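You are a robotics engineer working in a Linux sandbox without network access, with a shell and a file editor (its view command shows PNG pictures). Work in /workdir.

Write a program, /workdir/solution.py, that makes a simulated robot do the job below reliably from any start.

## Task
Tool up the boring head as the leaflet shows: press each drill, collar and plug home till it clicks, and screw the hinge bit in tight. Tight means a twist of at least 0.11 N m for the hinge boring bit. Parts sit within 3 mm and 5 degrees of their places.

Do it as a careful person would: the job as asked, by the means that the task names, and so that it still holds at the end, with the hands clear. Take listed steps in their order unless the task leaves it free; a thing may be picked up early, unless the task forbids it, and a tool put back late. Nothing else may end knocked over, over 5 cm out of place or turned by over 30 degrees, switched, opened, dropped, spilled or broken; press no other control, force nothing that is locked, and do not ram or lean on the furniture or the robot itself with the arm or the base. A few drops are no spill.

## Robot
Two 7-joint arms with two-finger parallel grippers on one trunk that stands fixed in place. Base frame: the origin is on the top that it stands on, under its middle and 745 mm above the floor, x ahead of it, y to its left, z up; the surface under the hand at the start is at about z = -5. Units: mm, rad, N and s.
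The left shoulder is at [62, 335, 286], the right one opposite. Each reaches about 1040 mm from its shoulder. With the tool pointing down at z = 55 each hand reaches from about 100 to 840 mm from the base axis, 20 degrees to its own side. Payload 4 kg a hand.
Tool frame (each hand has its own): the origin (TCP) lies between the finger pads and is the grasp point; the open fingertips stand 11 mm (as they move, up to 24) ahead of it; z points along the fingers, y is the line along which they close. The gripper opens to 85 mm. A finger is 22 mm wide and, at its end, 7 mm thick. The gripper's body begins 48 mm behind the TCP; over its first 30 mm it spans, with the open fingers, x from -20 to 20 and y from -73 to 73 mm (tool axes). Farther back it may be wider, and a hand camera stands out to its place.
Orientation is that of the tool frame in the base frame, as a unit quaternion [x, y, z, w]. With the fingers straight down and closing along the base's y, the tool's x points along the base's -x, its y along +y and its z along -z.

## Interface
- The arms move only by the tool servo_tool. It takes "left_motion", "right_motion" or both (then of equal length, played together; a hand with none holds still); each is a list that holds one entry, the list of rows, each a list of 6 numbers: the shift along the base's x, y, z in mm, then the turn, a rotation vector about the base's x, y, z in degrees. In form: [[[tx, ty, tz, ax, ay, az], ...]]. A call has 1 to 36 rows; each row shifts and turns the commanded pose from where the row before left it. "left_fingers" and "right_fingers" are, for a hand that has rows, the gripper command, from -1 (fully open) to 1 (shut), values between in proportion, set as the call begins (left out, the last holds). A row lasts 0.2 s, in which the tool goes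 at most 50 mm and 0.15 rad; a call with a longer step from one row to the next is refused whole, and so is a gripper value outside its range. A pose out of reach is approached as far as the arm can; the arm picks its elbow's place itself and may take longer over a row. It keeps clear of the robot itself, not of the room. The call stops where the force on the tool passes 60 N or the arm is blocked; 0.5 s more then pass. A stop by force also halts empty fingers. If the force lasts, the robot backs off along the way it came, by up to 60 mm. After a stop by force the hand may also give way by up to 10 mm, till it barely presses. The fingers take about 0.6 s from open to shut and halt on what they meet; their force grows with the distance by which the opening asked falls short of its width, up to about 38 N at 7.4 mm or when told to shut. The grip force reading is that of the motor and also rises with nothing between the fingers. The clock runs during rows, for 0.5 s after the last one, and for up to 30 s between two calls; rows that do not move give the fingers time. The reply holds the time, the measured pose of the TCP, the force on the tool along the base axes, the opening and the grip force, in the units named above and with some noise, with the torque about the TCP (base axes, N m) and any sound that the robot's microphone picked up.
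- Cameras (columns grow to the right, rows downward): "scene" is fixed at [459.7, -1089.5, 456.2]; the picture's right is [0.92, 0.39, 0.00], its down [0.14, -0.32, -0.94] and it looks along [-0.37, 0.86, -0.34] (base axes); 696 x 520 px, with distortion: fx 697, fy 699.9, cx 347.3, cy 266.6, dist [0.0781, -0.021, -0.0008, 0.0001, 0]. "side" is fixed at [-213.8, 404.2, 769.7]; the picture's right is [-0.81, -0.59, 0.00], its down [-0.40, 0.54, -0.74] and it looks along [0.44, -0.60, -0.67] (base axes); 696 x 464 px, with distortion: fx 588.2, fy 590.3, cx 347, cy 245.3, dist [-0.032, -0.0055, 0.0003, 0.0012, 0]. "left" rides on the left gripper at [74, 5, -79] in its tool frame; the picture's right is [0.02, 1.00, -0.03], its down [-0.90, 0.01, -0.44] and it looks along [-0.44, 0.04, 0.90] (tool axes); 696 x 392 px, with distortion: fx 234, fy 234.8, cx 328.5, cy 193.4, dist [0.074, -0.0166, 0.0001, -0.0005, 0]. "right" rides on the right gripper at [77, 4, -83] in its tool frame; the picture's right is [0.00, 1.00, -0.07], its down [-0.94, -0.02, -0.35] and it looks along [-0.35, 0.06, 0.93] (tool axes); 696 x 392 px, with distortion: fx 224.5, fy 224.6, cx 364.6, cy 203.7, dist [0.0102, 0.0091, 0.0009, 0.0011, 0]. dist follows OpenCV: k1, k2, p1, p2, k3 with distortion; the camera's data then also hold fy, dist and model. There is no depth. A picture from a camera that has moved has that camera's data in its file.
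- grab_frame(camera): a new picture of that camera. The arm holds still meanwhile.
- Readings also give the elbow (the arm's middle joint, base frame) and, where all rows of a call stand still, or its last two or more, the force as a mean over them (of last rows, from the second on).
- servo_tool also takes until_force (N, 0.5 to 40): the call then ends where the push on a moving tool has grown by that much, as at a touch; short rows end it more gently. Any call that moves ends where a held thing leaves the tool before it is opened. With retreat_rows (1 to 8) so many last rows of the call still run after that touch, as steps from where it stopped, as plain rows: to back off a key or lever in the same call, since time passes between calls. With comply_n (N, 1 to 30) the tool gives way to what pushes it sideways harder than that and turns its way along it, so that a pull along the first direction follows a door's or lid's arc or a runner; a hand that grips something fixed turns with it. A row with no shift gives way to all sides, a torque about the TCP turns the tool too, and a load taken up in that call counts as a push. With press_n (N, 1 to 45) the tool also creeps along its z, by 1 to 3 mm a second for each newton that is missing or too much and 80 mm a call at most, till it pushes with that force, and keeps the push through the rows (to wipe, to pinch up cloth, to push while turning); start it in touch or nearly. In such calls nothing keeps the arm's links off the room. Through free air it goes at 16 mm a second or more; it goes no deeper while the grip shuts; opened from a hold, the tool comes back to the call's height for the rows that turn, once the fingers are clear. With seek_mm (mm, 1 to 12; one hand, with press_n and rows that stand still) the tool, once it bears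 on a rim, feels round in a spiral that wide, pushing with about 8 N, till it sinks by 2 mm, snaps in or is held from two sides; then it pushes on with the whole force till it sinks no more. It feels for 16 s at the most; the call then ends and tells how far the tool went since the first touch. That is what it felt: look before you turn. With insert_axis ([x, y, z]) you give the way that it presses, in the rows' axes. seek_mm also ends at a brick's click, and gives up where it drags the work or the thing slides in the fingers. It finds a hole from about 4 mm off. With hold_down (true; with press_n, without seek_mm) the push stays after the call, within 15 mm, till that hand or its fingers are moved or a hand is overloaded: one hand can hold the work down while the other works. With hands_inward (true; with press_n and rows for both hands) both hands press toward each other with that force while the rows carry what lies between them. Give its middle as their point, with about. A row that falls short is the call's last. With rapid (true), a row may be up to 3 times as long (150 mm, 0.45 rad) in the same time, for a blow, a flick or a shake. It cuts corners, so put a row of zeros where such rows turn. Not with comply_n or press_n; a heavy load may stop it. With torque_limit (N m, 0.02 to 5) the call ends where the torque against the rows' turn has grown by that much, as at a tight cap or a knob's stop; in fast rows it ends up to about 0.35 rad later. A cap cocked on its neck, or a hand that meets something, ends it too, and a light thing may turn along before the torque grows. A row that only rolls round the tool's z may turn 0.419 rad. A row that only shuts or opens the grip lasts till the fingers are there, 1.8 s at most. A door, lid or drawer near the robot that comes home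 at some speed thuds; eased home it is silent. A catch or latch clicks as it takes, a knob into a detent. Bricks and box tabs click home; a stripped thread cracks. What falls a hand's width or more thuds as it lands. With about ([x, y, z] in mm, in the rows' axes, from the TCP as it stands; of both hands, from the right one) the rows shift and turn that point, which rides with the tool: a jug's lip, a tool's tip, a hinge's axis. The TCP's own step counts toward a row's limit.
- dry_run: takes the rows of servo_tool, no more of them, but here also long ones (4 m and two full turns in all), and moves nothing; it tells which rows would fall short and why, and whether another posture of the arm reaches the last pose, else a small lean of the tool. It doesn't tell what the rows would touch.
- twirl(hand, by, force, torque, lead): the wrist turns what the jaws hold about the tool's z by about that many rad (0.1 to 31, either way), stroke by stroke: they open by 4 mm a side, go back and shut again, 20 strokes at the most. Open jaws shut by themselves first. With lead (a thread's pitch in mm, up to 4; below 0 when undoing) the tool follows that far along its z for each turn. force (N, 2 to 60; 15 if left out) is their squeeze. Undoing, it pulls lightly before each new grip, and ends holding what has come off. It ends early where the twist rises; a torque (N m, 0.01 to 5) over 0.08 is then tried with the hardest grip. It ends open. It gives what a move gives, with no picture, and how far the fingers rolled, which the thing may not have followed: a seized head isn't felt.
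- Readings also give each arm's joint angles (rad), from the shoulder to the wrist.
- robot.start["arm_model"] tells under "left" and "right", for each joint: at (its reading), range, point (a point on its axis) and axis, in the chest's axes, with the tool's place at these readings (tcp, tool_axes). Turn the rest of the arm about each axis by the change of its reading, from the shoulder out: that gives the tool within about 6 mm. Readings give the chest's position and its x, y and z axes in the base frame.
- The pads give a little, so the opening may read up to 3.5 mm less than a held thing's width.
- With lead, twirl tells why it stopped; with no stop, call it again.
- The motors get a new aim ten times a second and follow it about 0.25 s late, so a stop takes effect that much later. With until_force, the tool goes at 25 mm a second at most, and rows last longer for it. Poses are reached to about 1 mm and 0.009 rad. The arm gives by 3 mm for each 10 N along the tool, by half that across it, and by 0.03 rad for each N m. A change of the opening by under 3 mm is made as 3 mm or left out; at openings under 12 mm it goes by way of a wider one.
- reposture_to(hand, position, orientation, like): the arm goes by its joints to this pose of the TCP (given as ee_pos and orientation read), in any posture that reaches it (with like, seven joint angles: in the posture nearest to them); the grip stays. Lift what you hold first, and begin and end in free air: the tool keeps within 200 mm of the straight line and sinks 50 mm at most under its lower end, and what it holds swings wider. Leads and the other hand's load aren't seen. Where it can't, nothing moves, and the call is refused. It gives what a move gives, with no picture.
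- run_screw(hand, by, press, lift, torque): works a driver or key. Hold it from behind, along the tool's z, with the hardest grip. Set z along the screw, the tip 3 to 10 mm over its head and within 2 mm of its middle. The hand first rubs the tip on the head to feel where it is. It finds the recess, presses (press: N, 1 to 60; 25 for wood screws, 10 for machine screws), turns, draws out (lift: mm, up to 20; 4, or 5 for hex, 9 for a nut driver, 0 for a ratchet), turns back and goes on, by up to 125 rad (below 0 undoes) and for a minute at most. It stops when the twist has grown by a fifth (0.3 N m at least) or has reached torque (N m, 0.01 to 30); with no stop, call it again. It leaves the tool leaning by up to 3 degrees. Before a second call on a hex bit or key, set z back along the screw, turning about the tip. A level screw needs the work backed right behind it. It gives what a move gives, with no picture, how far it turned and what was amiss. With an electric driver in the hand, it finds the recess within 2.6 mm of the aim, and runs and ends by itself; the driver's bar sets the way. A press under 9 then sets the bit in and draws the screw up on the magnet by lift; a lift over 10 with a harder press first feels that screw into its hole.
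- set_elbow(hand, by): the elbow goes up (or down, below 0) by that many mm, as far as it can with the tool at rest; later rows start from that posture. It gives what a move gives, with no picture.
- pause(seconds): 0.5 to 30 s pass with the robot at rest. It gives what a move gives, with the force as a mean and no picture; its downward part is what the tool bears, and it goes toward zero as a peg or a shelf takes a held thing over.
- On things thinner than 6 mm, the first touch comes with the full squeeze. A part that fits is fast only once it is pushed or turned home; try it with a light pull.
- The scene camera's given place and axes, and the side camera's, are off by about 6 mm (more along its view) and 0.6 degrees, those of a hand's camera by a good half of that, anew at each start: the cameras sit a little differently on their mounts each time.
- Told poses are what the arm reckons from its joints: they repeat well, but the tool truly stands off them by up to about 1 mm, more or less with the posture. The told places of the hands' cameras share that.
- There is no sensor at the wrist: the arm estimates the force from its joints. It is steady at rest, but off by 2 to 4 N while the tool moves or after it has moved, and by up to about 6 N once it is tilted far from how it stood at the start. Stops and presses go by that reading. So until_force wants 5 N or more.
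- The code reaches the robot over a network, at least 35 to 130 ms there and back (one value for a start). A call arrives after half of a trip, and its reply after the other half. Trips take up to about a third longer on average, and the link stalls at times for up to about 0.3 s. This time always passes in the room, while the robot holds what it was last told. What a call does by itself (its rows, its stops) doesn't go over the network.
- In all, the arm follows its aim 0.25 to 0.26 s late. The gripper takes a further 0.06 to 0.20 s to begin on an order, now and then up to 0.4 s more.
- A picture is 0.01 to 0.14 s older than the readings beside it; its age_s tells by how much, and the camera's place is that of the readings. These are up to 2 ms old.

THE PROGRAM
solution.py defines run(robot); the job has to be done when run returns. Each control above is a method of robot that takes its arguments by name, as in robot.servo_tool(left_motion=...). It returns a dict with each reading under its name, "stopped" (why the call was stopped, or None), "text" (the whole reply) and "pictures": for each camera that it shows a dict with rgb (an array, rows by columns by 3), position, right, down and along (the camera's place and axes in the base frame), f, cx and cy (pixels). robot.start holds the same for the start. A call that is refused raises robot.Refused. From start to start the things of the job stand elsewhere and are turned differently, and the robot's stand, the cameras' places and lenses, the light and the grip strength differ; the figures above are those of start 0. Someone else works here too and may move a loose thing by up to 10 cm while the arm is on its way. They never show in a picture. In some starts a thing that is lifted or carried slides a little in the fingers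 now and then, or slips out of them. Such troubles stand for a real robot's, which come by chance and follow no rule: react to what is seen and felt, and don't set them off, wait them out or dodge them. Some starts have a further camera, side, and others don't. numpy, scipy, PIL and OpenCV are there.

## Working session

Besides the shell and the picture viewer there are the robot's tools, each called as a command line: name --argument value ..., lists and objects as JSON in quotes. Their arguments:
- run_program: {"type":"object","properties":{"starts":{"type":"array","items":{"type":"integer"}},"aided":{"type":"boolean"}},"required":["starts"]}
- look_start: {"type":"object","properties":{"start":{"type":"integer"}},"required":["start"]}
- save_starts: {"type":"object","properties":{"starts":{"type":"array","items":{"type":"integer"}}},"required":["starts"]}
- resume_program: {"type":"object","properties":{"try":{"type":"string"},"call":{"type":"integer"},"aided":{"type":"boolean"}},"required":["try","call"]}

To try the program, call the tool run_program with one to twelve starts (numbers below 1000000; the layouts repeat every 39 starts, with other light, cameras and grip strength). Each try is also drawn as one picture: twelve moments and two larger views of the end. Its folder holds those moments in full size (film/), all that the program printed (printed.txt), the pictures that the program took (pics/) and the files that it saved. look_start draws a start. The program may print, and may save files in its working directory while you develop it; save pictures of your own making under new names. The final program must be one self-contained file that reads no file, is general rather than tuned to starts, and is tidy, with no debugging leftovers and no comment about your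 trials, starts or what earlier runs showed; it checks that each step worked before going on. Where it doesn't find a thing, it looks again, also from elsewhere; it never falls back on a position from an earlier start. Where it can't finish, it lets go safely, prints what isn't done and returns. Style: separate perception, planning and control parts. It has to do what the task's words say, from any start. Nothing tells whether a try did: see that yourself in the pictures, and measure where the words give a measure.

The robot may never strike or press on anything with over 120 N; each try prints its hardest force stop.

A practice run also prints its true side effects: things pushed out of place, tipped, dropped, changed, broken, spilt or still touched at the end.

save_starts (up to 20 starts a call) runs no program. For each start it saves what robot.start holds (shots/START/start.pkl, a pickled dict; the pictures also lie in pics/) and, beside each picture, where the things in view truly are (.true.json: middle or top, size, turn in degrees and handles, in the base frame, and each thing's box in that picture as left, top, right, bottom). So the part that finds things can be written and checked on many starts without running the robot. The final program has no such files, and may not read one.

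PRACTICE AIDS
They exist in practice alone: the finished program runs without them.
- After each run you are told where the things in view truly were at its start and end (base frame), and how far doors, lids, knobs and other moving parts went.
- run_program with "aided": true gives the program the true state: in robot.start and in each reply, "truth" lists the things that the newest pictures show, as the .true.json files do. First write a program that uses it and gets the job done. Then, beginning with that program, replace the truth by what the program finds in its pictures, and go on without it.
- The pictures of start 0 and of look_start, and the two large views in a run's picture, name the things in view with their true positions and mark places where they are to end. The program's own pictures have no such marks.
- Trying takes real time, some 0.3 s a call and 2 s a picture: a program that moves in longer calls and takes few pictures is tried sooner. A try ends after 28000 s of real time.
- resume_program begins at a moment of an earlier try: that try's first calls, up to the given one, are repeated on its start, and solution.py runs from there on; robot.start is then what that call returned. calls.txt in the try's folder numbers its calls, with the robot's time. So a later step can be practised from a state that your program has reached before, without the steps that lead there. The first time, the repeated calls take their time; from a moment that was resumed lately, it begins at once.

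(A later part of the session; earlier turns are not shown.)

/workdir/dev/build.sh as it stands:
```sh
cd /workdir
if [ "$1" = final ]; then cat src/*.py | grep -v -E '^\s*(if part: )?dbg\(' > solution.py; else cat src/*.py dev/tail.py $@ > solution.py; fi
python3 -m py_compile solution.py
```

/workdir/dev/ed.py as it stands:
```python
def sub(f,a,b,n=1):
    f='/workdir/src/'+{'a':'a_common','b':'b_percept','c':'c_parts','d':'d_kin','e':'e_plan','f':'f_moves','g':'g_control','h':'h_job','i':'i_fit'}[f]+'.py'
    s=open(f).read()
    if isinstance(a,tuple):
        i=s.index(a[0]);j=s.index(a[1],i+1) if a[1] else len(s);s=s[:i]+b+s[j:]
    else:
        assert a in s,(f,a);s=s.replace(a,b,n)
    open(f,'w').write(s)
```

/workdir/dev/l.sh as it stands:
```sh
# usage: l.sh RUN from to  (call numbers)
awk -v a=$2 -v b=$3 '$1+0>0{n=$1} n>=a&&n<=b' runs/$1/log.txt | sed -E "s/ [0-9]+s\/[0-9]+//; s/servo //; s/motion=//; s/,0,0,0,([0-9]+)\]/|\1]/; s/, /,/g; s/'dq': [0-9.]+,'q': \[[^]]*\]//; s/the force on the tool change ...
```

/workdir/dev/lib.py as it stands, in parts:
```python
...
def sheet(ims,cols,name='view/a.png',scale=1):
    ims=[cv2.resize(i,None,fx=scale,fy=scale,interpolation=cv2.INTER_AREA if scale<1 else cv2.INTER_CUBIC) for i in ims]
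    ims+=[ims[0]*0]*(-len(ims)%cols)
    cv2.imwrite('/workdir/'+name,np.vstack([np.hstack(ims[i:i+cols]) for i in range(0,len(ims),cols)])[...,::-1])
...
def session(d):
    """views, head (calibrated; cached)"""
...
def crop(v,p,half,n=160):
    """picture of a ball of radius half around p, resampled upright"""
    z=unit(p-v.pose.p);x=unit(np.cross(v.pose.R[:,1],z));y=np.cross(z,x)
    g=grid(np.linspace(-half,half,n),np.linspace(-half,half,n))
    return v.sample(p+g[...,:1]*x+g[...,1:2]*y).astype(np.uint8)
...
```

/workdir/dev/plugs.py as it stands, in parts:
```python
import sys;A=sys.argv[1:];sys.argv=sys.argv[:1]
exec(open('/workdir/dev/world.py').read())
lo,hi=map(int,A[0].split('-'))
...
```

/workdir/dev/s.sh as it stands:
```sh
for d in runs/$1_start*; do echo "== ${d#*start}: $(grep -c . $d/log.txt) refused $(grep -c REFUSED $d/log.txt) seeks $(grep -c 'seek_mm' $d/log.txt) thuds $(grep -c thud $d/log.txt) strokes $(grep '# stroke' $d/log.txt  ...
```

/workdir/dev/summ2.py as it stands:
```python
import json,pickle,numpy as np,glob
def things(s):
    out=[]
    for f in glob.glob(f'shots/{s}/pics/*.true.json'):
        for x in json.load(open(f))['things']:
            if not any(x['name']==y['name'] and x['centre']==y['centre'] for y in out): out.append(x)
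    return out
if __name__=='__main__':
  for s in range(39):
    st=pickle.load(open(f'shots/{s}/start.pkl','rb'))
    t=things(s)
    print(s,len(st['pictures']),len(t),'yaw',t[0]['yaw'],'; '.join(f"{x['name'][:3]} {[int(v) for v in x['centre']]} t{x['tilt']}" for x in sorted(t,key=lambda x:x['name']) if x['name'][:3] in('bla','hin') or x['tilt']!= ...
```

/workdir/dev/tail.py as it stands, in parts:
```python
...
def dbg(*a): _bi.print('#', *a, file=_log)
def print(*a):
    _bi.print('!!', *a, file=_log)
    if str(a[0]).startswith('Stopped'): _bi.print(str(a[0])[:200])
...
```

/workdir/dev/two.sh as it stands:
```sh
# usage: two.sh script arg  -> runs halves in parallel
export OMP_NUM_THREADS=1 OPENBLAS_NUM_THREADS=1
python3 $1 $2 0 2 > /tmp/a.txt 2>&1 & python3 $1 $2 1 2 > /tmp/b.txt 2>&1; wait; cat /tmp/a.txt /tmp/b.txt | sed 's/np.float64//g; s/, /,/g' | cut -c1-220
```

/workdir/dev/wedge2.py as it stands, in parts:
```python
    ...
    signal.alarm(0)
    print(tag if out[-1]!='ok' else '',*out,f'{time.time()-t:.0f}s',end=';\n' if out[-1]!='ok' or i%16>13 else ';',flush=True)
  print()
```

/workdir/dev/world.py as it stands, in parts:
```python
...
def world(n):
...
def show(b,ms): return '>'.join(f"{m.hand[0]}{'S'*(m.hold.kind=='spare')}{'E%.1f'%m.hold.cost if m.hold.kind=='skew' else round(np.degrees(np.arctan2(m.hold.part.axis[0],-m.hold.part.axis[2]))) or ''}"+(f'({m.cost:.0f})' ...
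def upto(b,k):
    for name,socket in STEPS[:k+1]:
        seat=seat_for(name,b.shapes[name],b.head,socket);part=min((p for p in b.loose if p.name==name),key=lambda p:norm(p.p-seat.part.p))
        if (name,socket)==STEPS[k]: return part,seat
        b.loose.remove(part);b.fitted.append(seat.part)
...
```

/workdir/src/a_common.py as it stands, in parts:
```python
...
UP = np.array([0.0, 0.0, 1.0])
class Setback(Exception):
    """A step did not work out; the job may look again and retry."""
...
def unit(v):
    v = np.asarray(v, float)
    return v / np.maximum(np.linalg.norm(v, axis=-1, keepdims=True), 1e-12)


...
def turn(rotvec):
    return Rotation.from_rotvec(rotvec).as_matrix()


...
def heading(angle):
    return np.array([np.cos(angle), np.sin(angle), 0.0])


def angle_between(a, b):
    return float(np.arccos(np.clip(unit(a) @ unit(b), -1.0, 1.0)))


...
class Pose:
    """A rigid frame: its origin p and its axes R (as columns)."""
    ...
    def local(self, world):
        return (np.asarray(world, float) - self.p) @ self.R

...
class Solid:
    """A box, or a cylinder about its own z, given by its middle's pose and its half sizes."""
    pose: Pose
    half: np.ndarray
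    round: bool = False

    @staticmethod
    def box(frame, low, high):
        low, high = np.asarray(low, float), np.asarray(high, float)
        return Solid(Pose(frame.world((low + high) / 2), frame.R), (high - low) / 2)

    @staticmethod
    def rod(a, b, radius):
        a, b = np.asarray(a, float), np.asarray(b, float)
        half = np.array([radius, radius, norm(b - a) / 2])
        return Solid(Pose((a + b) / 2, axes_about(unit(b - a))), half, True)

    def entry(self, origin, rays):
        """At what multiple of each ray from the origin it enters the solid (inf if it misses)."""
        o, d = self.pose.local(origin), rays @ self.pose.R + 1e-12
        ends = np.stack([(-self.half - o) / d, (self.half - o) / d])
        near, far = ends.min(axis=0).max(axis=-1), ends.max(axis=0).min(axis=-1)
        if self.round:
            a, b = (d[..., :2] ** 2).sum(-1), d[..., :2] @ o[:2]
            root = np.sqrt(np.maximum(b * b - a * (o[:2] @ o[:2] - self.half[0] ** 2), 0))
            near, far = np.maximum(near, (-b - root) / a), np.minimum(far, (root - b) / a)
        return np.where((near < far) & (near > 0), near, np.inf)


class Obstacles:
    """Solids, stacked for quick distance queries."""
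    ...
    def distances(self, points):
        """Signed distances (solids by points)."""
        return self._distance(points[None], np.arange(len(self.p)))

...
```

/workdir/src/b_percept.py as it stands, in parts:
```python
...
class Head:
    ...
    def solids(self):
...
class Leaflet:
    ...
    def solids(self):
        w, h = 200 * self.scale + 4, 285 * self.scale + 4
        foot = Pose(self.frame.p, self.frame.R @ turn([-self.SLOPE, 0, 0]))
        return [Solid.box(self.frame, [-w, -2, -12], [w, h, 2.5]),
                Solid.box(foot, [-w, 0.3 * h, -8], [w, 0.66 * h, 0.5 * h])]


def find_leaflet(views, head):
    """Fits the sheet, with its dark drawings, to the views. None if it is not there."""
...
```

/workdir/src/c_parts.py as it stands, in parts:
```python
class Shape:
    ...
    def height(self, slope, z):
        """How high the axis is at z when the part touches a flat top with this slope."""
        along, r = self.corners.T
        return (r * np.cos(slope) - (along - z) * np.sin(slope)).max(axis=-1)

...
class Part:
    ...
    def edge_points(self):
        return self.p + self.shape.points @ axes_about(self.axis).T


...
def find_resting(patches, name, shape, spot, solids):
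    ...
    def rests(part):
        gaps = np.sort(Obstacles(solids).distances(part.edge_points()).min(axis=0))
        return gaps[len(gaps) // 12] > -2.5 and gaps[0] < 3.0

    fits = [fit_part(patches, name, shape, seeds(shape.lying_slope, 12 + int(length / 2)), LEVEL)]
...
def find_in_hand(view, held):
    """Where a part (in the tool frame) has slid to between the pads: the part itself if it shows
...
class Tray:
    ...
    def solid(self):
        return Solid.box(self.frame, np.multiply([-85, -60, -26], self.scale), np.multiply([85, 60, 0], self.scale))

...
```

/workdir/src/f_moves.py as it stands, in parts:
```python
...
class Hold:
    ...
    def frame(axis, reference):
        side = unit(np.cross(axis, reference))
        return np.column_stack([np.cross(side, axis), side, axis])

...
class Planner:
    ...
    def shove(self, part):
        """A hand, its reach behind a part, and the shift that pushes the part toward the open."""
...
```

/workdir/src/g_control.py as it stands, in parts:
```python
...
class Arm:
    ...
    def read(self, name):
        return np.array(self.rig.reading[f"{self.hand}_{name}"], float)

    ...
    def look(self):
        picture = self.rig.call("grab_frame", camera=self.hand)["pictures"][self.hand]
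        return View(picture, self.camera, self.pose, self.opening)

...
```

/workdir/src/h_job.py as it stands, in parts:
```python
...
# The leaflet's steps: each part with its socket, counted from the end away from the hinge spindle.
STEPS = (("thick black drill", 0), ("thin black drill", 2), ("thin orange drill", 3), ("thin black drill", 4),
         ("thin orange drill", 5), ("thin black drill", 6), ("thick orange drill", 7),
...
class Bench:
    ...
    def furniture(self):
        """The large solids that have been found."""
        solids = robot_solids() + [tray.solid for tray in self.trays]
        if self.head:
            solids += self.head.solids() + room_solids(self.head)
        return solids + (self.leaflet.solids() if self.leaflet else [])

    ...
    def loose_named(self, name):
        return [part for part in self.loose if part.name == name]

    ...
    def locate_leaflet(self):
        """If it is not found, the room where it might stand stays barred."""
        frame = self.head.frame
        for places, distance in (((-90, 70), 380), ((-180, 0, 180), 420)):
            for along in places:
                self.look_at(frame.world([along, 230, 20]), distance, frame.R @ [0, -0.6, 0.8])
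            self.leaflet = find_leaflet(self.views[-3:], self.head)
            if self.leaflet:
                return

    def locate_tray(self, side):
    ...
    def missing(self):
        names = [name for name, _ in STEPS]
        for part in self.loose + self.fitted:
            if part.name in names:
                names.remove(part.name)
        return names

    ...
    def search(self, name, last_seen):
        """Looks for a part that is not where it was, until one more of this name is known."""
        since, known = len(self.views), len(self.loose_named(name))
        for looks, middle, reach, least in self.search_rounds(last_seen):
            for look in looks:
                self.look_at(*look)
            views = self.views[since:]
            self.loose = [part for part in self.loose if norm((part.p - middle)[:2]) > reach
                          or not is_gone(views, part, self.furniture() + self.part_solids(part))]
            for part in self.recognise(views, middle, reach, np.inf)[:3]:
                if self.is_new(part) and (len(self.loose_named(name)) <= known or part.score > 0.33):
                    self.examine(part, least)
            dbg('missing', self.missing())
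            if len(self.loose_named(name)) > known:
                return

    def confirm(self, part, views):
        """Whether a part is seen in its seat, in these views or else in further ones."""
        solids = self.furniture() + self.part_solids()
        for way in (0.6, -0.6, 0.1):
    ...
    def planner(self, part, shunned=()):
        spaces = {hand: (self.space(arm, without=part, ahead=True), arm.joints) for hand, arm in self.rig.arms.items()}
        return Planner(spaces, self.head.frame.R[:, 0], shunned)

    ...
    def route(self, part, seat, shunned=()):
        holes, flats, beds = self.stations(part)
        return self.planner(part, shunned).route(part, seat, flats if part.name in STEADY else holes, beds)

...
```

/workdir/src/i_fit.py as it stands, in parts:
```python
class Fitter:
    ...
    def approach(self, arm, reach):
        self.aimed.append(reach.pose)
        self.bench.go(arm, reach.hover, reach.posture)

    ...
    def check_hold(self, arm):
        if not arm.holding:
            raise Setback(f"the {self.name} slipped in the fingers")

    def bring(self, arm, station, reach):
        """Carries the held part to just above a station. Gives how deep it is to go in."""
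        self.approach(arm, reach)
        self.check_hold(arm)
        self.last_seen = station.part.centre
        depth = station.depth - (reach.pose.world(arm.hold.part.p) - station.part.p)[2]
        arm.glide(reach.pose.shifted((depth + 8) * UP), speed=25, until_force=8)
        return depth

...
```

```bash
cd /workdir && cat > dev/foot.py <<'E'
"""parts resting against the leaflet's foot (true foot = model origin + err), the head's plate or a tray"""
import sys;A=sys.argv[1:];sys.argv=sys.argv[:1]
exec(open('/workdir/dev/world.py').read())
import signal
class TO(Exception): pass
def hh(*a): raise TO()
signal.signal(signal.SIGALRM,hh)
def fcase(i):
    rng=np.random.default_rng(i);n=int(rng.integers(39));n=n if n not in(26,10) else 3;b=world(n)
    k=[3,7,9,11,5,6][i//2%6];p,seat=upto(b,k);sh=p.shape;H=b.head;L=b.leaflet
    F=Pose(L.frame.p,L.frame.R@turn([-L.SLOPE,0,0]));yaw=np.arctan2(F.R[1,0],F.R[0,0])
    a=yaw+rng.choice([0,np.pi])+rng.normal()*(0.2 if i%4<2 else 0.7);u=rng.uniform(-190,190)
    ax=np.cos(sh.lying_slope)*heading(a)+np.sin(sh.lying_slope)*UP
    p.axis=ax;p.p=np.append(F.world([u,-60,0])[:2],H.bench_z+sh.height(sh.lying_slope,sh.middle))-sh.middle*ax
    T=Obstacles([Solid.box(F,[-200*L.scale,0,-8],[200*L.scale,30,0])])
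    while T.distances(p.edge_points()).min()>0.1: p.p=p.p+0.3*F.R[:,1]
    return b,p,seat,F,f'{i} L{n} {p.name[-6:]} u{u:.0f} a{(np.degrees(a-yaw)+90)%360-90:.0f} v{H.frame.local(p.centre)[1]:.0f}'
if A and A[0]!='x':
  lo,hi=map(int,A[0].split('-'))
  for i in range(lo+int(A[1]),hi,2):
    b,p,seat,F,tag=fcase(i);out=[];t=time.time();sv=[];signal.alarm(70)
    g=np.sort(Obstacles(b.furniture()).distances(p.edge_points()).min(axis=0));out.append('g%.1f'%g[len(g)//12])
    try:
      for k in range(6):
        try: out.append(show(b,b.route(p,seat)));break
        except Setback: pass
        try: h,r,s=b.planner(p,sv).shove(p)
        except Setback: out.append('NONE');break
        out.append(f'{h[0]}{(s@F.R)[:2].round().astype(int).tolist()}');p.p=p.p+s-3*unit(s);sv.append(r.pose)
      else: out.append('STUCK')
    except TO: out.append('TIMEOUT')
    signal.alarm(0)
    print(tag,*out,f'{time.time()-t:.0f}s',flush=True)
E
time timeout 570 sh dev/two.sh dev/foot.py 0-36
```

```text
0 L33  drill u-174 a178 v173 g-2.2 l[20,-46] l53>l 4s
2 L32 plug u119 a-21 v206 g-0.6 r[66,-23] r-38>r 13s
4 L28 collar u181 a178 v244 g-1.4 r[-35,-35] r53>r 9s
6 L17 ge bit u-50 a251 v138 g0.3 r-53>r~180 3s
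8 L28  drill u-69 a-15 v201 g-0.7 lS90>l53>r 4s
10 L30  drill u125 a151 v86 g0.6 l[-30,-4] l[-30,-4] l[-30,-4] lS-90>l-53>l 11s
12 L23  drill u-118 a12 v160 g-0.6 l[64,-27] l90>l53>l 11s
14 L5 plug u77 a141 v177 g0.1 rE3.7>r45>r 3s
16 L21 collar u-154 a187 v148 g-0.8 l[-66,-23] r70>l45>r 13s
18 L34 ge bit u-83 a-45 v215 g0.7 l38>r~180 5s
20 L34  drill u-144 a14 v233 g-0.1 l[61,-35] l90>r-53>r 12s
22 L30  drill u-156 a-48 v100 g0.6 l-70>l-53>l 2s
24 L14  drill u28 a4 v218 g-1.3 r[67,-19] r-110>r45>r 12s
26 L33 plug u-164 a239 v168 g0.1 lS90>r-45>l 5s
28 L25 collar u101 a182 v217 g-1.2 lE4.1>l-53>l 3s
30 L4 ge bit u-155 a30 v124 g0.1 lE3.8>l45>r~180 5s
32 L34  drill u-47 a9 v223 g-2.1 l[68,-18] r-110>r-53>r 14s
34 L2  drill u-98 a-50 v183 g0.6 r-53>r 1s
1 L18  drill u-135 a189 v115 g-1.9 l[65,-25] l-70>l-53>l 9s
3 L31 plug u114 a257 v185 g-0.1 l-53>l 1s
5 L3 collar u6 a165 v172 g-0.4 l[-67,-20] l-110>r45>l 15s
7 L36 ge bit u105 a192 v207 g-0.9 l[68,-18] r53>r~180 17s
9 L16  drill u39 a183 v170 g-1.0 l[30,-2] l[67,-22] r70>r53>r 19s
11 L5  drill u39 a55 v158 g0.6 r-90>r-53>r10 2s
13 L34  drill u118 a145 v184 g0.3 r-110>r-53>r 1s
15 L36 plug u-59 a211 v220 g-0.6 l[68,-18] r45>r 12s
17 L28 collar u22 a184 v219 g-1.1 l[-68,-18] l90>r-38>r 13s
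19 L22 ge bit u-86 a40 v173 g0.3 lE3.1>l53>r~180 7s
21 L11  drill u80 a197 v213 g-0.0 rS-90>r53>r 3s
23 L1  drill u-141 a189 v149 g-1.0 l[63,-31] r53>r-28 11s
25 L19  drill u-108 a-0 v191 g-2.0 NONE 13s
27 L0 plug u-144 a211 v176 g-0.8 r[-65,-26] l-90>l45>l 11s
29 L36 collar u7 a1 v215 g-1.5 l[68,-18] r-90>r45>r 13s
31 L21 ge bit u66 a191 v128 g-1.0 l[45,-22] r-53>r~180 12s
33 L34  drill u155 a-6 v192 g-2.0 r[-26,-15] rS-90>r-53>r 12s
35 L4  drill u165 a31 v127 g0.6 r-110>r45>r 2s
real	2m58.741s
user	5m7.658s
sys	0m5.107s
```

```bash
cd /workdir && awk '$1+0>0{n=$1} /left the tool/{p=1} /MOVE plug/{p=0} p&&(/^(#|!!)/){print n, $0}' runs/038_start307/log.txt | sed -E 's/ +/ /g; s/\[ /[/g; s/ \]/]/g; s/thin black drill/TBD/; s/# //' | cut -c1-90 | head -42
```

```text
222 !! the right arm stopped on its way: stopped (right hand): the held thing left the too
231 candidate TBD 0.44 [392.89 -75.19 -0.73] [0.75 0.66 0.]
231 candidate TBD 0.23 [245.66 -40.5 7.71] [0.59 -0.69 0.41]
231 candidate TBD 0.37 [319.53 -190.83 100.75] [-0.25 0.05 -0.97]
231 candidate TBD 0.18 [321.58 -192.87 116.44] [0. 0. 1.]
231 candidate TBD 0.21 [402.24 -228.89 4.94] [-0.51 0.86 0.]
231 candidate TBD 0.2 [322.16 -191.18 116.44] [0. 0. 1.]
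231 candidate TBD 0.33 [210.47 -74.61 93.76] [0. 0. 1.]
231 candidate TBD 0.19 [191.14 -12.17 74.96] [0.26 -0.71 0.65]
231 candidate TBD 0.2 [400.9 -227.69 7.] [-0.49 0.86 -0.13]
231 candidate TBD 0.17 [367.66 -186.26 4.94] [-0.52 0.86 0.]
231 candidate TBD 0.24 [286.5 -153.22 120.17] [0.11 -0.1 0.99]
241 candidate TBD 0.36 [393.26 -74.61 -0.73] [0.75 0.66 0.]
241 found TBD 0.36 [393.26 -74.61 -0.73] [0.75 0.66 0.]
241 missing []
241 MOVE TBD right flat square [-1. 0. -0.] 2.9
245 again TBD 0.48 [-0.05 0.1 0.] 0.0
247 again TBD 0.45 [0.16 0.14 0.] 0.1
253 !! the TBD slipped in the fingers
254 in hand TBD 0.04 0.04 [2.6 0.96 0.45 0.04]
258 !! the TBD did not go into its place
259 in hand TBD 0.05 0.05 [2.57 1.03 0.78 -0.]
263 !! the TBD did not go into its place
264 in hand TBD 0.03 0.04 [8.51 0.01 -0.55 -0.01]
268 !! the TBD did not go into its place
269 in hand TBD 0.03 0.05 [5.73 -0.01 -1.81 -0.57]
273 !! the TBD did not go into its place
287 candidate TBD 0.43 [371.61 -13.44 -0.73] [1. -0.01 0.]
287 candidate TBD 0.25 [224.04 -23.77 54.26] [0.62 -0.78 -0.02]
287 candidate TBD 0.19 [337.02 -169.58 63.52] [-0.37 0.93 0.]
287 candidate TBD 0.31 [261.09 -123.06 93.76] [0. 0. 1.]
287 candidate TBD 0.35 [261.02 -123.34 93.76] [0. 0. 1.]
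287 candidate TBD 0.28 [379.67 -202.39 4.94] [-0.51 0.86 0.]
287 candidate TBD 0.18 [235.27 -32.4 4.94] [0.5 -0.87 0.]
287 candidate TBD 0.42 [331.18 -244.03 66.72] [0.27 -0.84 -0.48]
296 candidate TBD 0.37 [372.13 -13.16 -0.73] [1. -0.02 0.]
296 found TBD 0.37 [372.13 -13.16 -0.73] [1. -0.02 0.]
296 missing []
296 MOVE TBD right flat square [-1. 0. -0.] 3.0
300 again TBD 0.47 [0.39 0.28 0.] 0.0
302 again TBD 0.45 [0.57 0.26 0.] 0.0
310 PUT False [0.18 0.24 0.02]
```

```bash
cd /workdir && sh dev/l.sh 038_start307 248 279 150; export OMP_NUM_THREADS=1; cat > dev/t.py <<'E'
exec(open('/workdir/dev/lib.py').read())
d='runs/038_start307'
vs,H=session(d)
V=[v for v in vs if v.meta['n'] in (247,254,259,264)]
print([[ (t['centre'],t['tilt'],t['yaw']) for t in v.meta['truth'] if t['name']=='thin black drill' and t['tilt']>3] for v in V])
sheet([v.rgb[60:392,170:560] for v in V],4,scale=0.8)
E
python3 dev/t.py
```

```text
248 r [0.1,0.1,-3,0,0,0.1,2] -> [384.2,-82.5,39.2] F [0.8,1.4,0.4] o 30.8 
249 r [0,0,-22|6] until_f=8 -> [384.5,-81.8,17.4] F [0.6,1.1,0.8] o 30.8 
250 r [0,0,0|1] fingers=1.0 -> [384.6,-81.7,17.5] F [0.8,1.5,1.1] o 14.7 
251 r [0,0,22|6] until_f=40 -> [384.7,-82.1,40.1] F [0.3,1.7,-2.9] o 14.7 {slid: ([2,0,0],0)}
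252 r [-0.1,-0.1,26,0,0,-0.1,3] -> [384.8,-82.2,65.6] F [1.9,0.6,-1.9] o 14.7 {slid: ([2,0,-1],0)}
253 repos r  -> [388.2,-91.5,65.6] F [0.8,0.8,0.1] o 4.5 {slid: ([30,0,20],-61),}
!! the thin black drill slipped in the fingers
254 LOOK right view 50
# in hand thin black drill 0.04 0.04 [2.6  0.96 0.45 0.04]
255 repos r  -> [388.2,-91.6,65.6] F [1.1,1.0,0.2] o 4.5 {slid: ([30,0,20],-61),}
256 r [0,0,-40|10] until_f=8 -> [388.4,-91.5,65.5] F [0.2,0.9,0.0] o 4.5 {stopped: touch,slid: ([30,0,20],-61)}
257 r [0,0,-55.7|36] until_f=5 -> [388.4,-91.5,65.5] F [0.0,-0.2,0.5] o 4.5 {stopped: touch,slid: ([30,0,20],-61)}
258 r [0,0,0.3|2] -> [388.4,-91.6,65.4] F [0.0,-0.3,0.3] o 4.5 {slid: ([30,0,20],-61)}
!! the thin black drill did not go into its place
259 LOOK right view 51
# in hand thin black drill 0.05 0.05 [ 2.57  1.03  0.78 -0.  ]
260 repos r  -> [384.0,-98.6,65.6] F [0.8,1.2,-0.8] o 4.5 {slid: ([30,0,20],-61),}
261 r [0,0,-40|10] until_f=8 -> [383.6,-98.6,65.4] F [0.8,0.8,-1.3] o 4.5 {stopped: touch,slid: ([30,0,20],-59)}
262 r [0,0,-55.6|36] until_f=5 -> [384.1,-98.3,64.7] F [0.5,-0.7,1.7] o 4.5 {stopped: touch,slid: ([31,0,19],-59)}
263 r [0,0,1.1|2] -> [384.3,-98.8,66.0] F [0.6,1.1,-0.9] o 4.5 {slid: ([30,0,19],-59)}
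!! the thin black drill did not go into its place
264 LOOK right view 52
# in hand thin black drill 0.03 0.04 [ 8.51  0.01 -0.55 -0.01]
265 repos r  -> [386.5,-107.0,65.9] F [0.0,1.7,-0.4] o 4.5 {slid: ([30,0,19],-59),}
266 r [0,0,-40|10] until_f=8 -> [386.6,-107.3,64.1] F [1.1,0.6,0.2] o 4.5 {stopped: touch,slid: ([31,0,19],-57)}
267 r [0,0,-54.3|36] until_f=5 -> [386.6,-107.2,64.0] F [1.0,0.8,0.4] o 4.5 {stopped: touch,slid: ([31,0,18],-57)}
268 r [0,0,1.8|2] -> [386.8,-107.1,66.0] F [0.6,1.1,-1.2] o 4.5 {slid: ([30,0,19],-57)}
!! the thin black drill did not go into its place
269 LOOK right view 53
# in hand thin black drill 0.03 0.05 [ 5.73 -0.01 -1.81 -0.57]
270 repos r  -> [393.7,-111.7,65.5] F [-1.4,0.3,-0.4] o 4.5 {slid: ([31,0,19],-57),}
271 r [0,0,-40|10] until_f=8 -> [393.6,-111.6,62.7] F [0.6,1.6,-0.2] o 4.5 {stopped: touch,slid: ([31,0,18],-54)}
272 r [0,0,-52.9|36] until_f=5 -> [393.8,-111.0,62.5] F [0.4,0.6,0.7] o 4.5 {stopped: touch,slid: ([32,0,18],-55)}
273 r [0,0,3.3|2] -> [393.8,-111.5,65.6] F [1.4,1.6,-1.1] o 4.5 {slid: ([31,0,18],-55)}
!! the thin black drill did not go into its place
274 repos r  -> [376.5,-12.6,121.3] F [2.5,-1.0,-1.9] o 4.5 {slid: ([31,1,19],-55),}
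275 r [0,0,-110|24] until_f=6 -> [376.7,-12.5,62.2] F [0.3,0.9,0.3] o 4.5 {stopped: touch,slid: ([31,-1,19],-55)}
276 r [0,0,0|1] fingers=0.78 -> [376.8,-12.5,62.2] F [0.6,1.1,0.5] o 10.1 {slid: ([18,-1,44],0)}
277 r [0,0,0|1] fingers=0.61 -> [376.9,-12.5,62.2] F [0.6,1.0,0.4] o 16.8 {slid: ([18,-1,44],0)}
278 r [0,0,59.5|4] -> [376.4,-12.5,121.7] F [1.0,1.0,-1.6] o 16.8 
279 repos r  -> [427.9,-54.4,156.6] F [1.6,1.5,0.2] o 16.8 
[[([392.0, -76.0, 0.0], 90, -49.0)], [([377.0, -77.0, 27.0], 29, 48.0)], [([377.0, -77.0, 27.0], 29, 48.0)], [([366.0, -97.0, 28.0], 30, 93.0)]]
```

View /workdir/view/a.png

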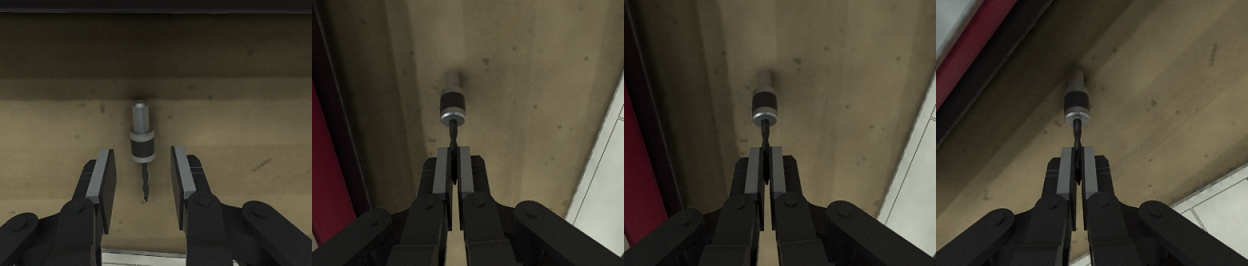

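```bash
cd /workdir && PYTHONPATH=dev python3 - <<'E'
from ed import sub
sub('a','''    """A box, or a cylinder about its own z, given by its middle's pose and its half sizes."""
    pose: Pose
    half: np.ndarray
    round: bool = False
''','''    """A box, or a cylinder about its own z, given by its middle's pose and its half sizes.
    A light one may have given way a little to a part that ran into it."""
    pose: Pose
    half: np.ndarray
    round: bool = False
    light: bool = False
''')
sub('b','''        return [Solid.box(self.frame, [-w, -2, -12], [w, h, 2.5]),
''','''        return [replace(Solid.box(self.frame, [-w, -2, -12], [w, h, 2.5]), light=True),
''')
sub('c','''        gaps = np.sort(Obstacles(solids).distances(part.edge_points()).min(axis=0))
        return gaps[len(gaps) // 12] > -2.5 and gaps[0] < 3.0
''','''        distances = Obstacles(solids).distances(part.edge_points())
        gaps = np.sort(distances[[not solid.light for solid in solids]].min(axis=0))
        return gaps[len(gaps) // 12] > -2.5 and distances.min() < 3.0
''')
sub('h','''            self.leaflet = find_leaflet(self.views[-3:], self.head)
            if self.leaflet:
                return
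''','''            self.leaflet = find_leaflet(self.views[-3:], self.head) or self.leaflet
            if self.leaflet:
                return

    def is_at_leaflet(self, part):
        return bool(self.leaflet) and Obstacles(self.leaflet.solids()).distances(part.edge_points()).min() < 10
''')
sub('h','''            dbg('missing', self.missing())
            if len(self.loose_named(name)) > known:
                return
''','''            dbg('missing', self.missing())
            if len(self.loose_named(name)) > known:
                break
        if any(self.is_at_leaflet(part) for part in self.loose_named(name)):
            self.locate_leaflet()
            dbg('leaflet', self.leaflet.frame.p)
''')
sub('i','''    def bring(self, arm, station, reach):
        """Carries the held part to just above a station. Gives how deep it is to go in."""
        self.approach(arm, reach)
        self.check_hold(arm)
''','''    def check_tilt(self, arm):
        """A part that has turned in the fingers would topple if it were stood on its shank."""
        held = find_in_hand(arm.look(), arm.hold.part)
        if held and angle_between(held.axis, arm.hold.part.axis) > 0.17:
            raise Setback(f"the {self.name} turned in the fingers")

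    def bring(self, arm, station, reach):
        """Carries the held part to just above a station. Gives how deep it is to go in."""
        self.approach(arm, reach)
        self.check_hold(arm)
        if station.kind == "flat" and station.part.upright and station.part.shape.foot < 0:
            self.check_tilt(arm)
''')
E
sh dev/build.sh; grep -n 'Solid(' src/*.py
```

```text
src/a_common.py:100:        return Solid(Pose(frame.world((low + high) / 2), frame.R), (high - low) / 2)
src/a_common.py:106:        return Solid(Pose((a + b) / 2, axes_about(unit(b - a))), half, True)
```

run_program --starts '[152844,329,300,307,313,341]' --aided true

```text
start 152844: the program ran to its end; ended at 1188 s after 619 calls; force stops 0; side effects: none; picture: runs/039_start152844/film.png
truly, at the start (base frame, mm): thin black drill middle [459.0, -470.0, 43.0], turned -60.0 degrees; thin orange drill middle [104.0, 136.0, 43.0], turned -60.0 degrees; thin black drill middle [486.0, -516.0, 43.0], turned -60.0 degrees; thin orange drill middle [184.0, 122.0, 43.0], turned -60.0 degrees; thin black drill middle [157.0, 45.0, 43.0], turned -60.0 degrees; thick black drill middle [157.0, 167.0, 43.0], turned -60.0 degrees; thick orange drill middle [486.0, -393.0, 43.0], turned -60.0 degrees; countersink collar middle [499.0, -441.0, 32.0], turned 100.0 degrees; countersink collar middle [457.0, -416.0, 32.0], turned 104.0 degrees; blanking plug middle [127.0, 2.0, 7.0], turned 128.0 degrees; blanking plug middle [605.0, -407.0, 7.0], turned 10.0 degrees; hinge boring bit middle [217.0, 233.0, 10.0], turned -32.0 degrees; boring head leaflet middle [502.0, 59.0, 137.0], turned -47.0 degrees
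truly, at the end (base frame, mm): thin black drill middle [306.0, -157.0, 107.0], turned -45.0 degrees; thin orange drill middle [321.0, -184.0, 107.0], turned -74.0 degrees; thin black drill middle [337.0, -210.0, 107.0], turned -44.0 degrees; thin orange drill middle [290.0, -130.0, 107.0], turned -60.0 degrees; thin black drill middle [274.0, -104.0, 107.0], turned -74.0 degrees; thick black drill middle [243.0, -50.0, 107.0], turned -59.0 degrees; thick orange drill middle [352.0, -237.0, 107.0], turned -29.0 degrees; countersink collar middle [352.0, -237.0, 117.0], turned 99.0 degrees; countersink collar middle [243.0, -50.0, 117.0], turned 118.0 degrees; blanking plug middle [259.0, -77.0, 88.0], turned -36.0 degrees; blanking plug middle [368.0, -263.0, 88.0], turned -108.0 degrees; hinge boring bit middle [393.0, -307.0, 101.0], turned 144.0 degrees

start 329: the program ran to its end; ended at 871 s after 383 calls; force stops 0; side effects: none; picture: runs/039_start329/film.png
truly, at the start (base frame, mm): thin black drill middle [480.0, -359.0, 41.0], turned -54.0 degrees; thin orange drill middle [53.0, 134.0, 41.0], turned -54.0 degrees; thin black drill middle [131.0, 128.0, 41.0], turned -54.0 degrees; thin orange drill middle [101.0, 169.0, 41.0], turned -54.0 degrees; thin black drill middle [492.0, -477.0, 41.0], turned -54.0 degrees; thick black drill middle [113.0, 51.0, 41.0], turned -54.0 degrees; thick orange drill middle [462.0, -435.0, 41.0], turned -54.0 degrees; countersink collar middle [503.0, -427.0, 29.0], turned 143.0 degrees; countersink collar middle [451.0, -400.0, 29.0], turned -137.0 degrees; blanking plug middle [173.0, 27.0, 6.0], turned -139.0 degrees; blanking plug middle [592.0, -414.0, 6.0], turned 128.0 degrees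; hinge boring bit middle [33.0, 228.0, 9.0], turned -130.0 degrees; boring head leaflet middle [536.0, -48.0, 122.0], turned -35.0 degrees
truly, at the end (base frame, mm): thin black drill middle [279.0, -139.0, 103.0], turned -40.0 degrees; thin orange drill middle [262.0, -114.0, 103.0], turned -39.0 degrees; thin black drill middle [244.0, -90.0, 103.0], turned -54.0 degrees; thin orange drill middle [263.0, -16.0, 4.0], turned 51.0 degrees; thin black drill middle [492.0, -477.0, 41.0], turned -54.0 degrees; thick black drill middle [210.0, -41.0, 103.0], turned -54.0 degrees; thick orange drill middle [462.0, -435.0, 41.0], turned -54.0 degrees; countersink collar middle [503.0, -427.0, 29.0], turned 143.0 degrees; countersink collar middle [451.0, -400.0, 29.0], turned -137.0 degrees; blanking plug middle [173.0, 27.0, 6.0], turned -139.0 degrees; blanking plug middle [592.0, -414.0, 6.0], turned 128.0 degrees; hinge boring bit middle [33.0, 228.0, 9.0], turned -130.0 degrees
Stopped: the thin orange drill could not be fitted. Not done: thin orange drill at socket 6, thin black drill at socket 7, thick orange drill at socket 8, plug at socket 2, plug at socket 9, collar at

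start 300: the program ran to its end; ended at 1245 s after 663 calls; force stops 0; side effects: none; picture: runs/039_start300/film.png
truly, at the start (base frame, mm): thin black drill middle [399.0, -376.0, 39.0], turned -54.0 degrees; thin orange drill middle [417.0, -299.0, 39.0], turned -54.0 degrees; thin black drill middle [68.0, 187.0, 39.0], turned -54.0 degrees; thin orange drill middle [39.0, 229.0, 39.0], turned -54.0 degrees; thin black drill middle [50.0, 111.0, 39.0], turned -54.0 degrees; thick black drill middle [-10.0, 194.0, 39.0], turned -54.0 degrees; thick orange drill middle [428.0, -417.0, 39.0], turned -54.0 degrees; countersink collar middle [433.0, -363.0, 28.0], turned 132.0 degrees; countersink collar middle [466.0, -384.0, 28.0], turned -50.0 degrees; blanking plug middle [206.0, 74.0, 5.0], turned -112.0 degrees; blanking plug middle [263.0, -296.0, 4.0], turned 130.0 degrees; hinge boring bit middle [-64.0, 173.0, 7.0], turned -156.0 degrees; boring head leaflet middle [504.0, 2.0, 123.0], turned -47.0 degrees
truly, at the end (base frame, mm): thin black drill middle [251.0, -127.0, 101.0], turned -84.0 degrees; thin orange drill middle [234.0, -103.0, 101.0], turned -40.0 degrees; thin black drill middle [216.0, -79.0, 101.0], turned -84.0 degrees; thin orange drill middle [199.0, -55.0, 101.0], turned -130.0 degrees; thin black drill middle [182.0, -30.0, 101.0], turned -69.0 degrees; thick black drill middle [147.0, 18.0, 101.0], turned -84.0 degrees; thick orange drill middle [269.0, -152.0, 101.0], turned -39.0 degrees; countersink collar middle [147.0, 18.0, 111.0], turned 147.0 degrees; countersink collar middle [269.0, -152.0, 111.0], turned -50.0 degrees; blanking plug middle [164.0, -6.0, 83.0], turned -99.0 degrees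; blanking plug middle [286.0, -176.0, 83.0], turned 126.0 degrees; hinge boring bit middle [314.0, -215.0, 96.0], turned 92.0 degrees

start 307: the program ran to its end; ended at 1088 s after 598 calls; force stops 0; side effects: none; picture: runs/039_start307/film.png
truly, at the start (base frame, mm): thin black drill middle [457.0, -412.0, 37.0], turned -52.0 degrees; thin orange drill middle [20.0, 137.0, 37.0], turned -52.0 degrees; thin black drill middle [100.0, 134.0, 37.0], turned -52.0 degrees; thin orange drill middle [472.0, -334.0, 37.0], turned -52.0 degrees; thin black drill middle [68.0, 175.0, 37.0], turned -52.0 degrees; thick black drill middle [85.0, 56.0, 37.0], turned -52.0 degrees; thick orange drill middle [489.0, -453.0, 37.0], turned -52.0 degrees; countersink collar middle [513.0, -381.0, 26.0], turned -58.0 degrees; countersink collar middle [515.0, -427.0, 26.0], turned -65.0 degrees; blanking plug middle [228.0, 16.0, 2.0], turned 39.0 degrees; blanking plug middle [331.0, -366.0, 2.0], turned -143.0 degrees; hinge boring bit middle [266.0, 81.0, 5.0], turned 65.0 degrees; boring head leaflet middle [594.0, -31.0, 130.0], turned -60.0 degrees
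truly, at the end (base frame, mm): thin black drill middle [260.0, -124.0, 100.0], turned -37.0 degrees; thin orange drill middle [242.0, -101.0, 100.0], turned -37.0 degrees; thin black drill middle [223.0, -77.0, 100.0], turned -52.0 degrees; thin orange drill middle [279.0, -148.0, 100.0], turned -37.0 degrees; thin black drill middle [298.0, -172.0, 100.0], turned -65.0 degrees; thick black drill middle [185.0, -30.0, 100.0], turned -51.0 degrees; thick orange drill middle [317.0, -195.0, 100.0], turned 8.0 degrees; countersink collar middle [185.0, -30.0, 109.0], turned -43.0 degrees; countersink collar middle [317.0, -195.0, 109.0], turned -65.0 degrees; blanking plug middle [204.0, -53.0, 81.0], turned 144.0 degrees; blanking plug middle [336.0, -219.0, 81.0], turned -96.0 degrees; hinge boring bit middle [366.0, -258.0, 94.0], turned 140.0 degrees

start 313: the program ran to its end; ended at 1507 s after 790 calls; force stops 0; side effects: none; picture: runs/039_start313/film.png
truly, at the start (base frame, mm): thin black drill middle [97.0, 128.0, 40.0], turned -83.0 degrees; thin orange drill middle [190.0, -618.0, 40.0], turned -83.0 degrees; thin black drill middle [156.0, 136.0, 40.0], turned -83.0 degrees; thin orange drill middle [184.0, -567.0, 40.0], turned -83.0 degrees; thin black drill middle [162.0, 85.0, 40.0], turned -83.0 degrees; thick black drill middle [110.0, 27.0, 40.0], turned -83.0 degrees; thick orange drill middle [236.0, -509.0, 40.0], turned -83.0 degrees; countersink collar middle [233.0, -578.0, 29.0], turned 115.0 degrees; countersink collar middle [233.0, -620.0, 29.0], turned -84.0 degrees; blanking plug middle [164.0, -65.0, 15.0], turned -179.0 degrees; blanking plug middle [238.0, -207.0, 6.0], turned 99.0 degrees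; hinge boring bit middle [102.0, 193.0, 9.0], turned 128.0 degrees; boring head leaflet middle [414.0, -101.0, 124.0], turned -79.0 degrees
truly, at the end (base frame, mm): thin black drill middle [165.0, -220.0, 101.0], turned 52.0 degrees; thin orange drill middle [169.0, -249.0, 101.0], turned -8.0 degrees; thin black drill middle [173.0, -278.0, 101.0], turned 22.0 degrees; thin orange drill middle [162.0, -190.0, 101.0], turned 82.0 degrees; thin black drill middle [158.0, -161.0, 101.0], turned -68.0 degrees; thick black drill middle [151.0, -102.0, 101.0], turned -158.0 degrees; thick orange drill middle [176.0, -308.0, 101.0], turned -23.0 degrees; countersink collar middle [176.0, -308.0, 111.0], turned 44.0 degrees; countersink collar middle [151.0, -102.0, 111.0], turned -113.0 degrees; blanking plug middle [180.0, -337.0, 83.0], turned -57.0 degrees; blanking plug middle [154.0, -132.0, 83.0], turned -98.0 degrees; hinge boring bit middle [186.0, -385.0, 96.0], turned 65.0 degrees

start 341: the program ran to its end; ended at 1231 s after 656 calls; force stops 0; side effects: none; picture: runs/039_start341/film.png
truly, at the start (base frame, mm): thin black drill middle [250.0, -488.0, 39.0], turned -91.0 degrees; thin orange drill middle [200.0, 163.0, 39.0], turned -91.0 degrees; thin black drill middle [261.0, 162.0, 39.0], turned -91.0 degrees; thin orange drill middle [187.0, -539.0, 39.0], turned -91.0 degrees; thin black drill middle [198.0, 58.0, 39.0], turned -91.0 degrees; thick black drill middle [260.0, 110.0, 39.0], turned -91.0 degrees; thick orange drill middle [186.0, -592.0, 39.0], turned -91.0 degrees; countersink collar middle [225.0, -536.0, 28.0], turned -146.0 degrees; countersink collar middle [245.0, -580.0, 28.0], turned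 -89.0 degrees; blanking plug middle [185.0, -28.0, 13.0], turned 179.0 degrees; blanking plug middle [140.0, -550.0, 3.0], turned -124.0 degrees; hinge boring bit middle [126.0, -2.0, 6.0], turned -146.0 degrees; boring head leaflet middle [532.0, -131.0, 132.0], turned -82.0 degrees
truly, at the end (base frame, mm): thin black drill middle [219.0, -192.0, 103.0], turned -16.0 degrees; thin orange drill middle [220.0, -161.0, 103.0], turned -121.0 degrees; thin black drill middle [218.0, -253.0, 103.0], turned -151.0 degrees; thin orange drill middle [219.0, -222.0, 103.0], turned 119.0 degrees; thin black drill middle [220.0, -130.0, 103.0], turned -106.0 degrees; thick black drill middle [221.0, -69.0, 103.0], turned -91.0 degrees; thick orange drill middle [217.0, -284.0, 103.0], turned -76.0 degrees; countersink collar middle [221.0, -69.0, 112.0], turned -178.0 degrees; countersink collar middle [217.0, -284.0, 112.0], turned 79.0 degrees; blanking plug middle [221.0, -100.0, 83.0], turned -77.0 degrees; blanking plug middle [217.0, -315.0, 83.0], turned -16.0 degrees; hinge boring bit middle [216.0, -364.0, 97.0], turned 169.0 degrees
```

```bash
cd /workdir; sh dev/s.sh 039 80 10; awk '$1+0>0{n=$1} /left the tool|slipped/{p=1} /MOVE plug/{p=0} p&&(/^(#|!!)/){print n, $0}' runs/039_start329/log.txt | sed -E 's/ +/ /g; s/\[ /[/g; s/ \]/]/g; s/thin orange drill/TOD/; s/# //' | cut -c1-90 | head -50; grep '# head' runs/039_start329/log.txt
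```

```text
== 152844: 753 refused 1 seeks 2 thuds 0 strokes 2.93 1.43 25.2 touch 6.42 
2 the plug is not where it was
== 300: 800 refused 1 seeks 3 thuds 0 strokes 0.06 0.64 26.8 touch 7.02 
1 the plug is not where it was
== 307: 740 refused 0 seeks 1 thuds 0 strokes 0.63 0.51 18.3 touch 4.86 
1 the right arm stopped on its way: stopped (right hand): the held thing left t
1 the thin black drill is not where it was
== 313: 941 refused 4 seeks 0 thuds 0 strokes 1.43 1.4 20.3 touch 5.25 
1 the collar is not where it was
1 the right arm stopped on its way: stopped (right hand): the held thing left t
== 329: 477 refused 0 seeks 0 thuds 1 strokes  
1 the right arm stopped on its way: stopped (right hand): the held thing left t
6 no way was found to bring the thin orange drill to its seat
1 Stopped: the thin orange drill could not be fitted. Not done: thin orange dri
== 341: 790 refused 0 seeks 2 thuds 0 strokes 1.1 0.97 19.8 touch 4.79 
2 the plug is not where it was
204 !! the right arm stopped on its way: stopped (right hand): the held thing left the too
213 candidate TOD 0.34 [273.24 -33.29 3.08] [-0.75 0.67 0.]
213 candidate TOD 0.4 [273.36 -33.31 4.15] [-0.75 0.65 -0.08]
223 candidate TOD 0.37 [272.95 -33.04 3.08] [-0.74 0.67 0.]
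223 found TOD 0.37 [272.95 -33.04 3.08] [-0.74 0.67 0.]
223 missing []
223 !! no way was found to bring the TOD to its seat
223 SHOVE left [-7.76 28.98 0.] [-0.5 0.29 -0.82]
244 candidate TOD 0.43 [270.93 -28.92 3.08] [-0.73 0.68 0.]
244 candidate TOD 0.43 [270.92 -29.03 3.08] [-0.73 0.68 0.]
254 candidate TOD 0.43 [270.25 -28.83 3.08] [-0.73 0.68 0.]
254 found TOD 0.43 [270.25 -28.83 3.08] [-0.73 0.68 0.]
254 missing []
254 !! no way was found to bring the TOD to its seat
254 SHOVE right [-7.76 28.98 0.] [-0.64 0.37 -0.67]
274 candidate TOD 0.35 [261.41 -14.64 3.08] [-0.78 0.63 0.]
274 candidate TOD 0.34 [261.38 -14.65 3.08] [-0.78 0.63 0.]
283 candidate TOD 0.38 [261.49 -14.5 3.08] [-0.78 0.63 0.]
283 found TOD 0.38 [261.49 -14.5 3.08] [-0.78 0.63 0.]
283 missing []
283 !! no way was found to bring the TOD to its seat
283 SHOVE left [14.49 3.88 0.] [-0.37 -0.64 -0.67]
302 candidate TOD 0.48 [260.94 -15.16 3.08] [-0.78 0.63 0.]
302 candidate TOD 0.44 [261.29 -15.26 3.08] [-0.78 0.63 0.]
313 candidate TOD 0.4 [260.81 -14.76 3.08] [-0.78 0.63 0.]
313 found TOD 0.4 [260.81 -14.76 3.08] [-0.78 0.63 0.]
313 missing []
313 !! no way was found to bring the TOD to its seat
313 SHOVE left [43.3 -25. 0.] [-0.37 -0.64 -0.67]
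331 candidate TOD 0.41 [261.51 -15.09 3.08] [-0.77 0.64 0.]
342 candidate TOD 0.42 [261.44 -15.14 3.08] [-0.78 0.63 0.]
342 found TOD 0.42 [261.44 -15.14 3.08] [-0.78 0.63 0.]
342 missing []
342 !! no way was found to bring the TOD to its seat
342 SHOVE right [43.3 -25. 0.] [0.15 -0.55 -0.82]
365 candidate TOD 0.37 [261.53 -14.56 3.08] [-0.78 0.63 0.]
365 candidate TOD 0.33 [261.92 -14.9 3.08] [-0.78 0.63 0.]
374 candidate TOD 0.38 [261.18 -14.7 3.08] [-0.77 0.63 0.]
374 found TOD 0.38 [261.18 -14.7 3.08] [-0.77 0.63 0.]
374 missing []
374 !! no way was found to bring the TOD to its seat
374 SHOVE right [43.3 -25. 0.] [0.15 -0.55 -0.82]
378 !! Stopped: the TOD could not be fitted. Not done: thin orange drill at socket 6, thin
383 END
# head [ 293.17 -158.33   81.46   -0.95    0.93] 0.07666407045746126
```

```bash
cd /workdir && export OMP_NUM_THREADS=1; cat > dev/t.py <<'E'
exec(open('/workdir/dev/lib.py').read())
d='runs/039_start329'
vs,H=session(d)
p=np.array([263,-16,4.]);print(H.frame.local(p),H.frame.local([273,-33,3]))
V=[v for v in vs if 214<v.meta['n']<=223]+[v for v in vs if 366<v.meta['n']<=374]
sheet([crop(v,p,150,330) for v in V],3)
E
python3 dev/t.py; grep -n "def solids" -A12 src/b_percept.py | head -16; sh dev/l.sh 039_start329 224 233 130; sh dev/l.sh 039_start329 284 293 130;  sh dev/l.sh 039_start329 314 322 130
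```

```text
[-133.25   58.41  -77.46] [-113.61   56.64  -78.46]
146:    def solids(self):
147-        s = self.scale
148-        solids = [Solid.box(self.frame, np.multiply([-199, -49, -92], s), np.multiply([199, 49, -86], s)),
149-                  Solid.box(self.frame, np.multiply([-177, -35, -86], s), np.multiply([177, 35, -24], s))]
150-        for socket, radius in zip(self.sockets, [11] * 9 + [15]):
151-            solids.append(Solid.rod(socket - 24 * s * UP, socket, radius * s))
152-        for bolt in self.frame.world(grid([-190, 190], [-40, 40], -86).reshape(-1, 3) * s):
153-            solids.append(Solid.rod(bolt, bolt + 5 * s * UP, 5.5 * s))
154-        return solids
155-
156-
157-def find_head(view, bench_z):
158-    """A rough head from one view: the row of ten dark holes in light rims. None unless the view
--
279:    def solids(self):
280-        w, h = 200 * self.scale + 4, 285 * self.scale + 4
224 l [0,0,0|1] fingers=1.0 -> [213.9,550.4,370.3] F [1.3,-2.1,0.3] o 0.0 
225 repos r  -> [434.3,-323.7,164.7] F [-1.6,-0.9,1.5] o 0.0 
226 repos r  -> [304.2,-555.6,270.0] F [0.1,1.1,0.2] o 0.0 
227 repos r  -> [107.2,-593.9,370.3] F [1.2,-1.1,0.0] o 0.0 
228 repos l  -> [76.9,464.3,325.5] F [2.4,-0.8,1.4] o 0.0 
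229 repos l  -> [391.4,237.4,340.1] F [1.8,-0.3,0.7] o 0.0 
230 repos l  -> [144.0,-216.1,290.7] F [1.7,-0.5,1.6] o 0.0 
231 repos l  -> [458.6,-24.2,290.5] F [-0.2,-2.1,-0.4] o 0.0 
232 repos l  -> [344.2,-94.3,71.1] F [-1.0,-1.1,1.3] o 0.0 
233 l [-24.8,14.3,-41|11] until_f=7 -> [319.0,-80.2,30.1] F [1.6,-1.0,2.7] o 0.0 
284 repos r  -> [438.4,-311.1,164.2] F [-1.7,-1.8,-0.2] o 0.0 
285 repos r  -> [309.1,-553.4,270.5] F [-0.9,0.3,0.8] o 0.0 
286 repos r  -> [106.5,-594.2,370.1] F [2.1,-0.3,0.8] o 0.0 
287 repos l  -> [331.1,274.2,293.9] F [1.0,-0.1,-0.5] o 0.0 
288 repos l  -> [203.0,35.4,260.0] F [2.5,-1.6,-0.5] o 0.0 
289 repos l  -> [203.8,35.7,63.1] F [-0.2,-3.5,1.1] o 0.0 
290 l [-18.5,-32,-33.6|11] until_f=7 -> [185.6,3.5,28.6] F [1.7,-1.0,1.0] o 0.0 
291 l [14.5,3.9,0|5] until_f=10 -> [199.6,7.8,29.0] F [-0.6,-0.7,2.0] o 0.0 
292 l [18.5,32,33.6|4] -> [218.2,40.3,62.5] F [0.7,-3.9,-0.3] o 0.0 
293 repos l  -> [223.2,30.2,104.7] F [-0.6,-1.7,-0.9] o 0.0 
314 repos l  -> [208.3,136.2,109.4] F [0.8,-1.1,1.2] o 0.0 
315 repos l  -> [233.5,64.6,200.1] F [1.3,-1.2,-1.0] o 0.0 
316 repos l  -> [234.1,64.8,63.0] F [1.5,-2.3,0.0] o 0.0 
317 l [-18.5,-32,-33.6|11] until_f=7 -> [216.0,32.5,29.1] F [0.9,-1.3,0.4] o 0.0 
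318 l [43.3,-25,0|14] until_f=10 -> [258.8,7.8,28.7] F [-1.4,-0.6,0.4] o 0.0 
319 l [18.5,32,33.6|4] -> [277.0,40.4,62.8] F [0.1,-2.6,-1.8] o 0.0 
320 repos l  -> [217.8,119.7,75.1] F [2.0,-2.8,-1.0] o 0.0 
321 repos l  -> [298.2,105.6,141.3] F [-0.2,-2.2,-1.5] o 0.0 
322 repos l  -> [106.5,44.4,139.9] F [1.8,-1.9,0.6] o 0.0 
```

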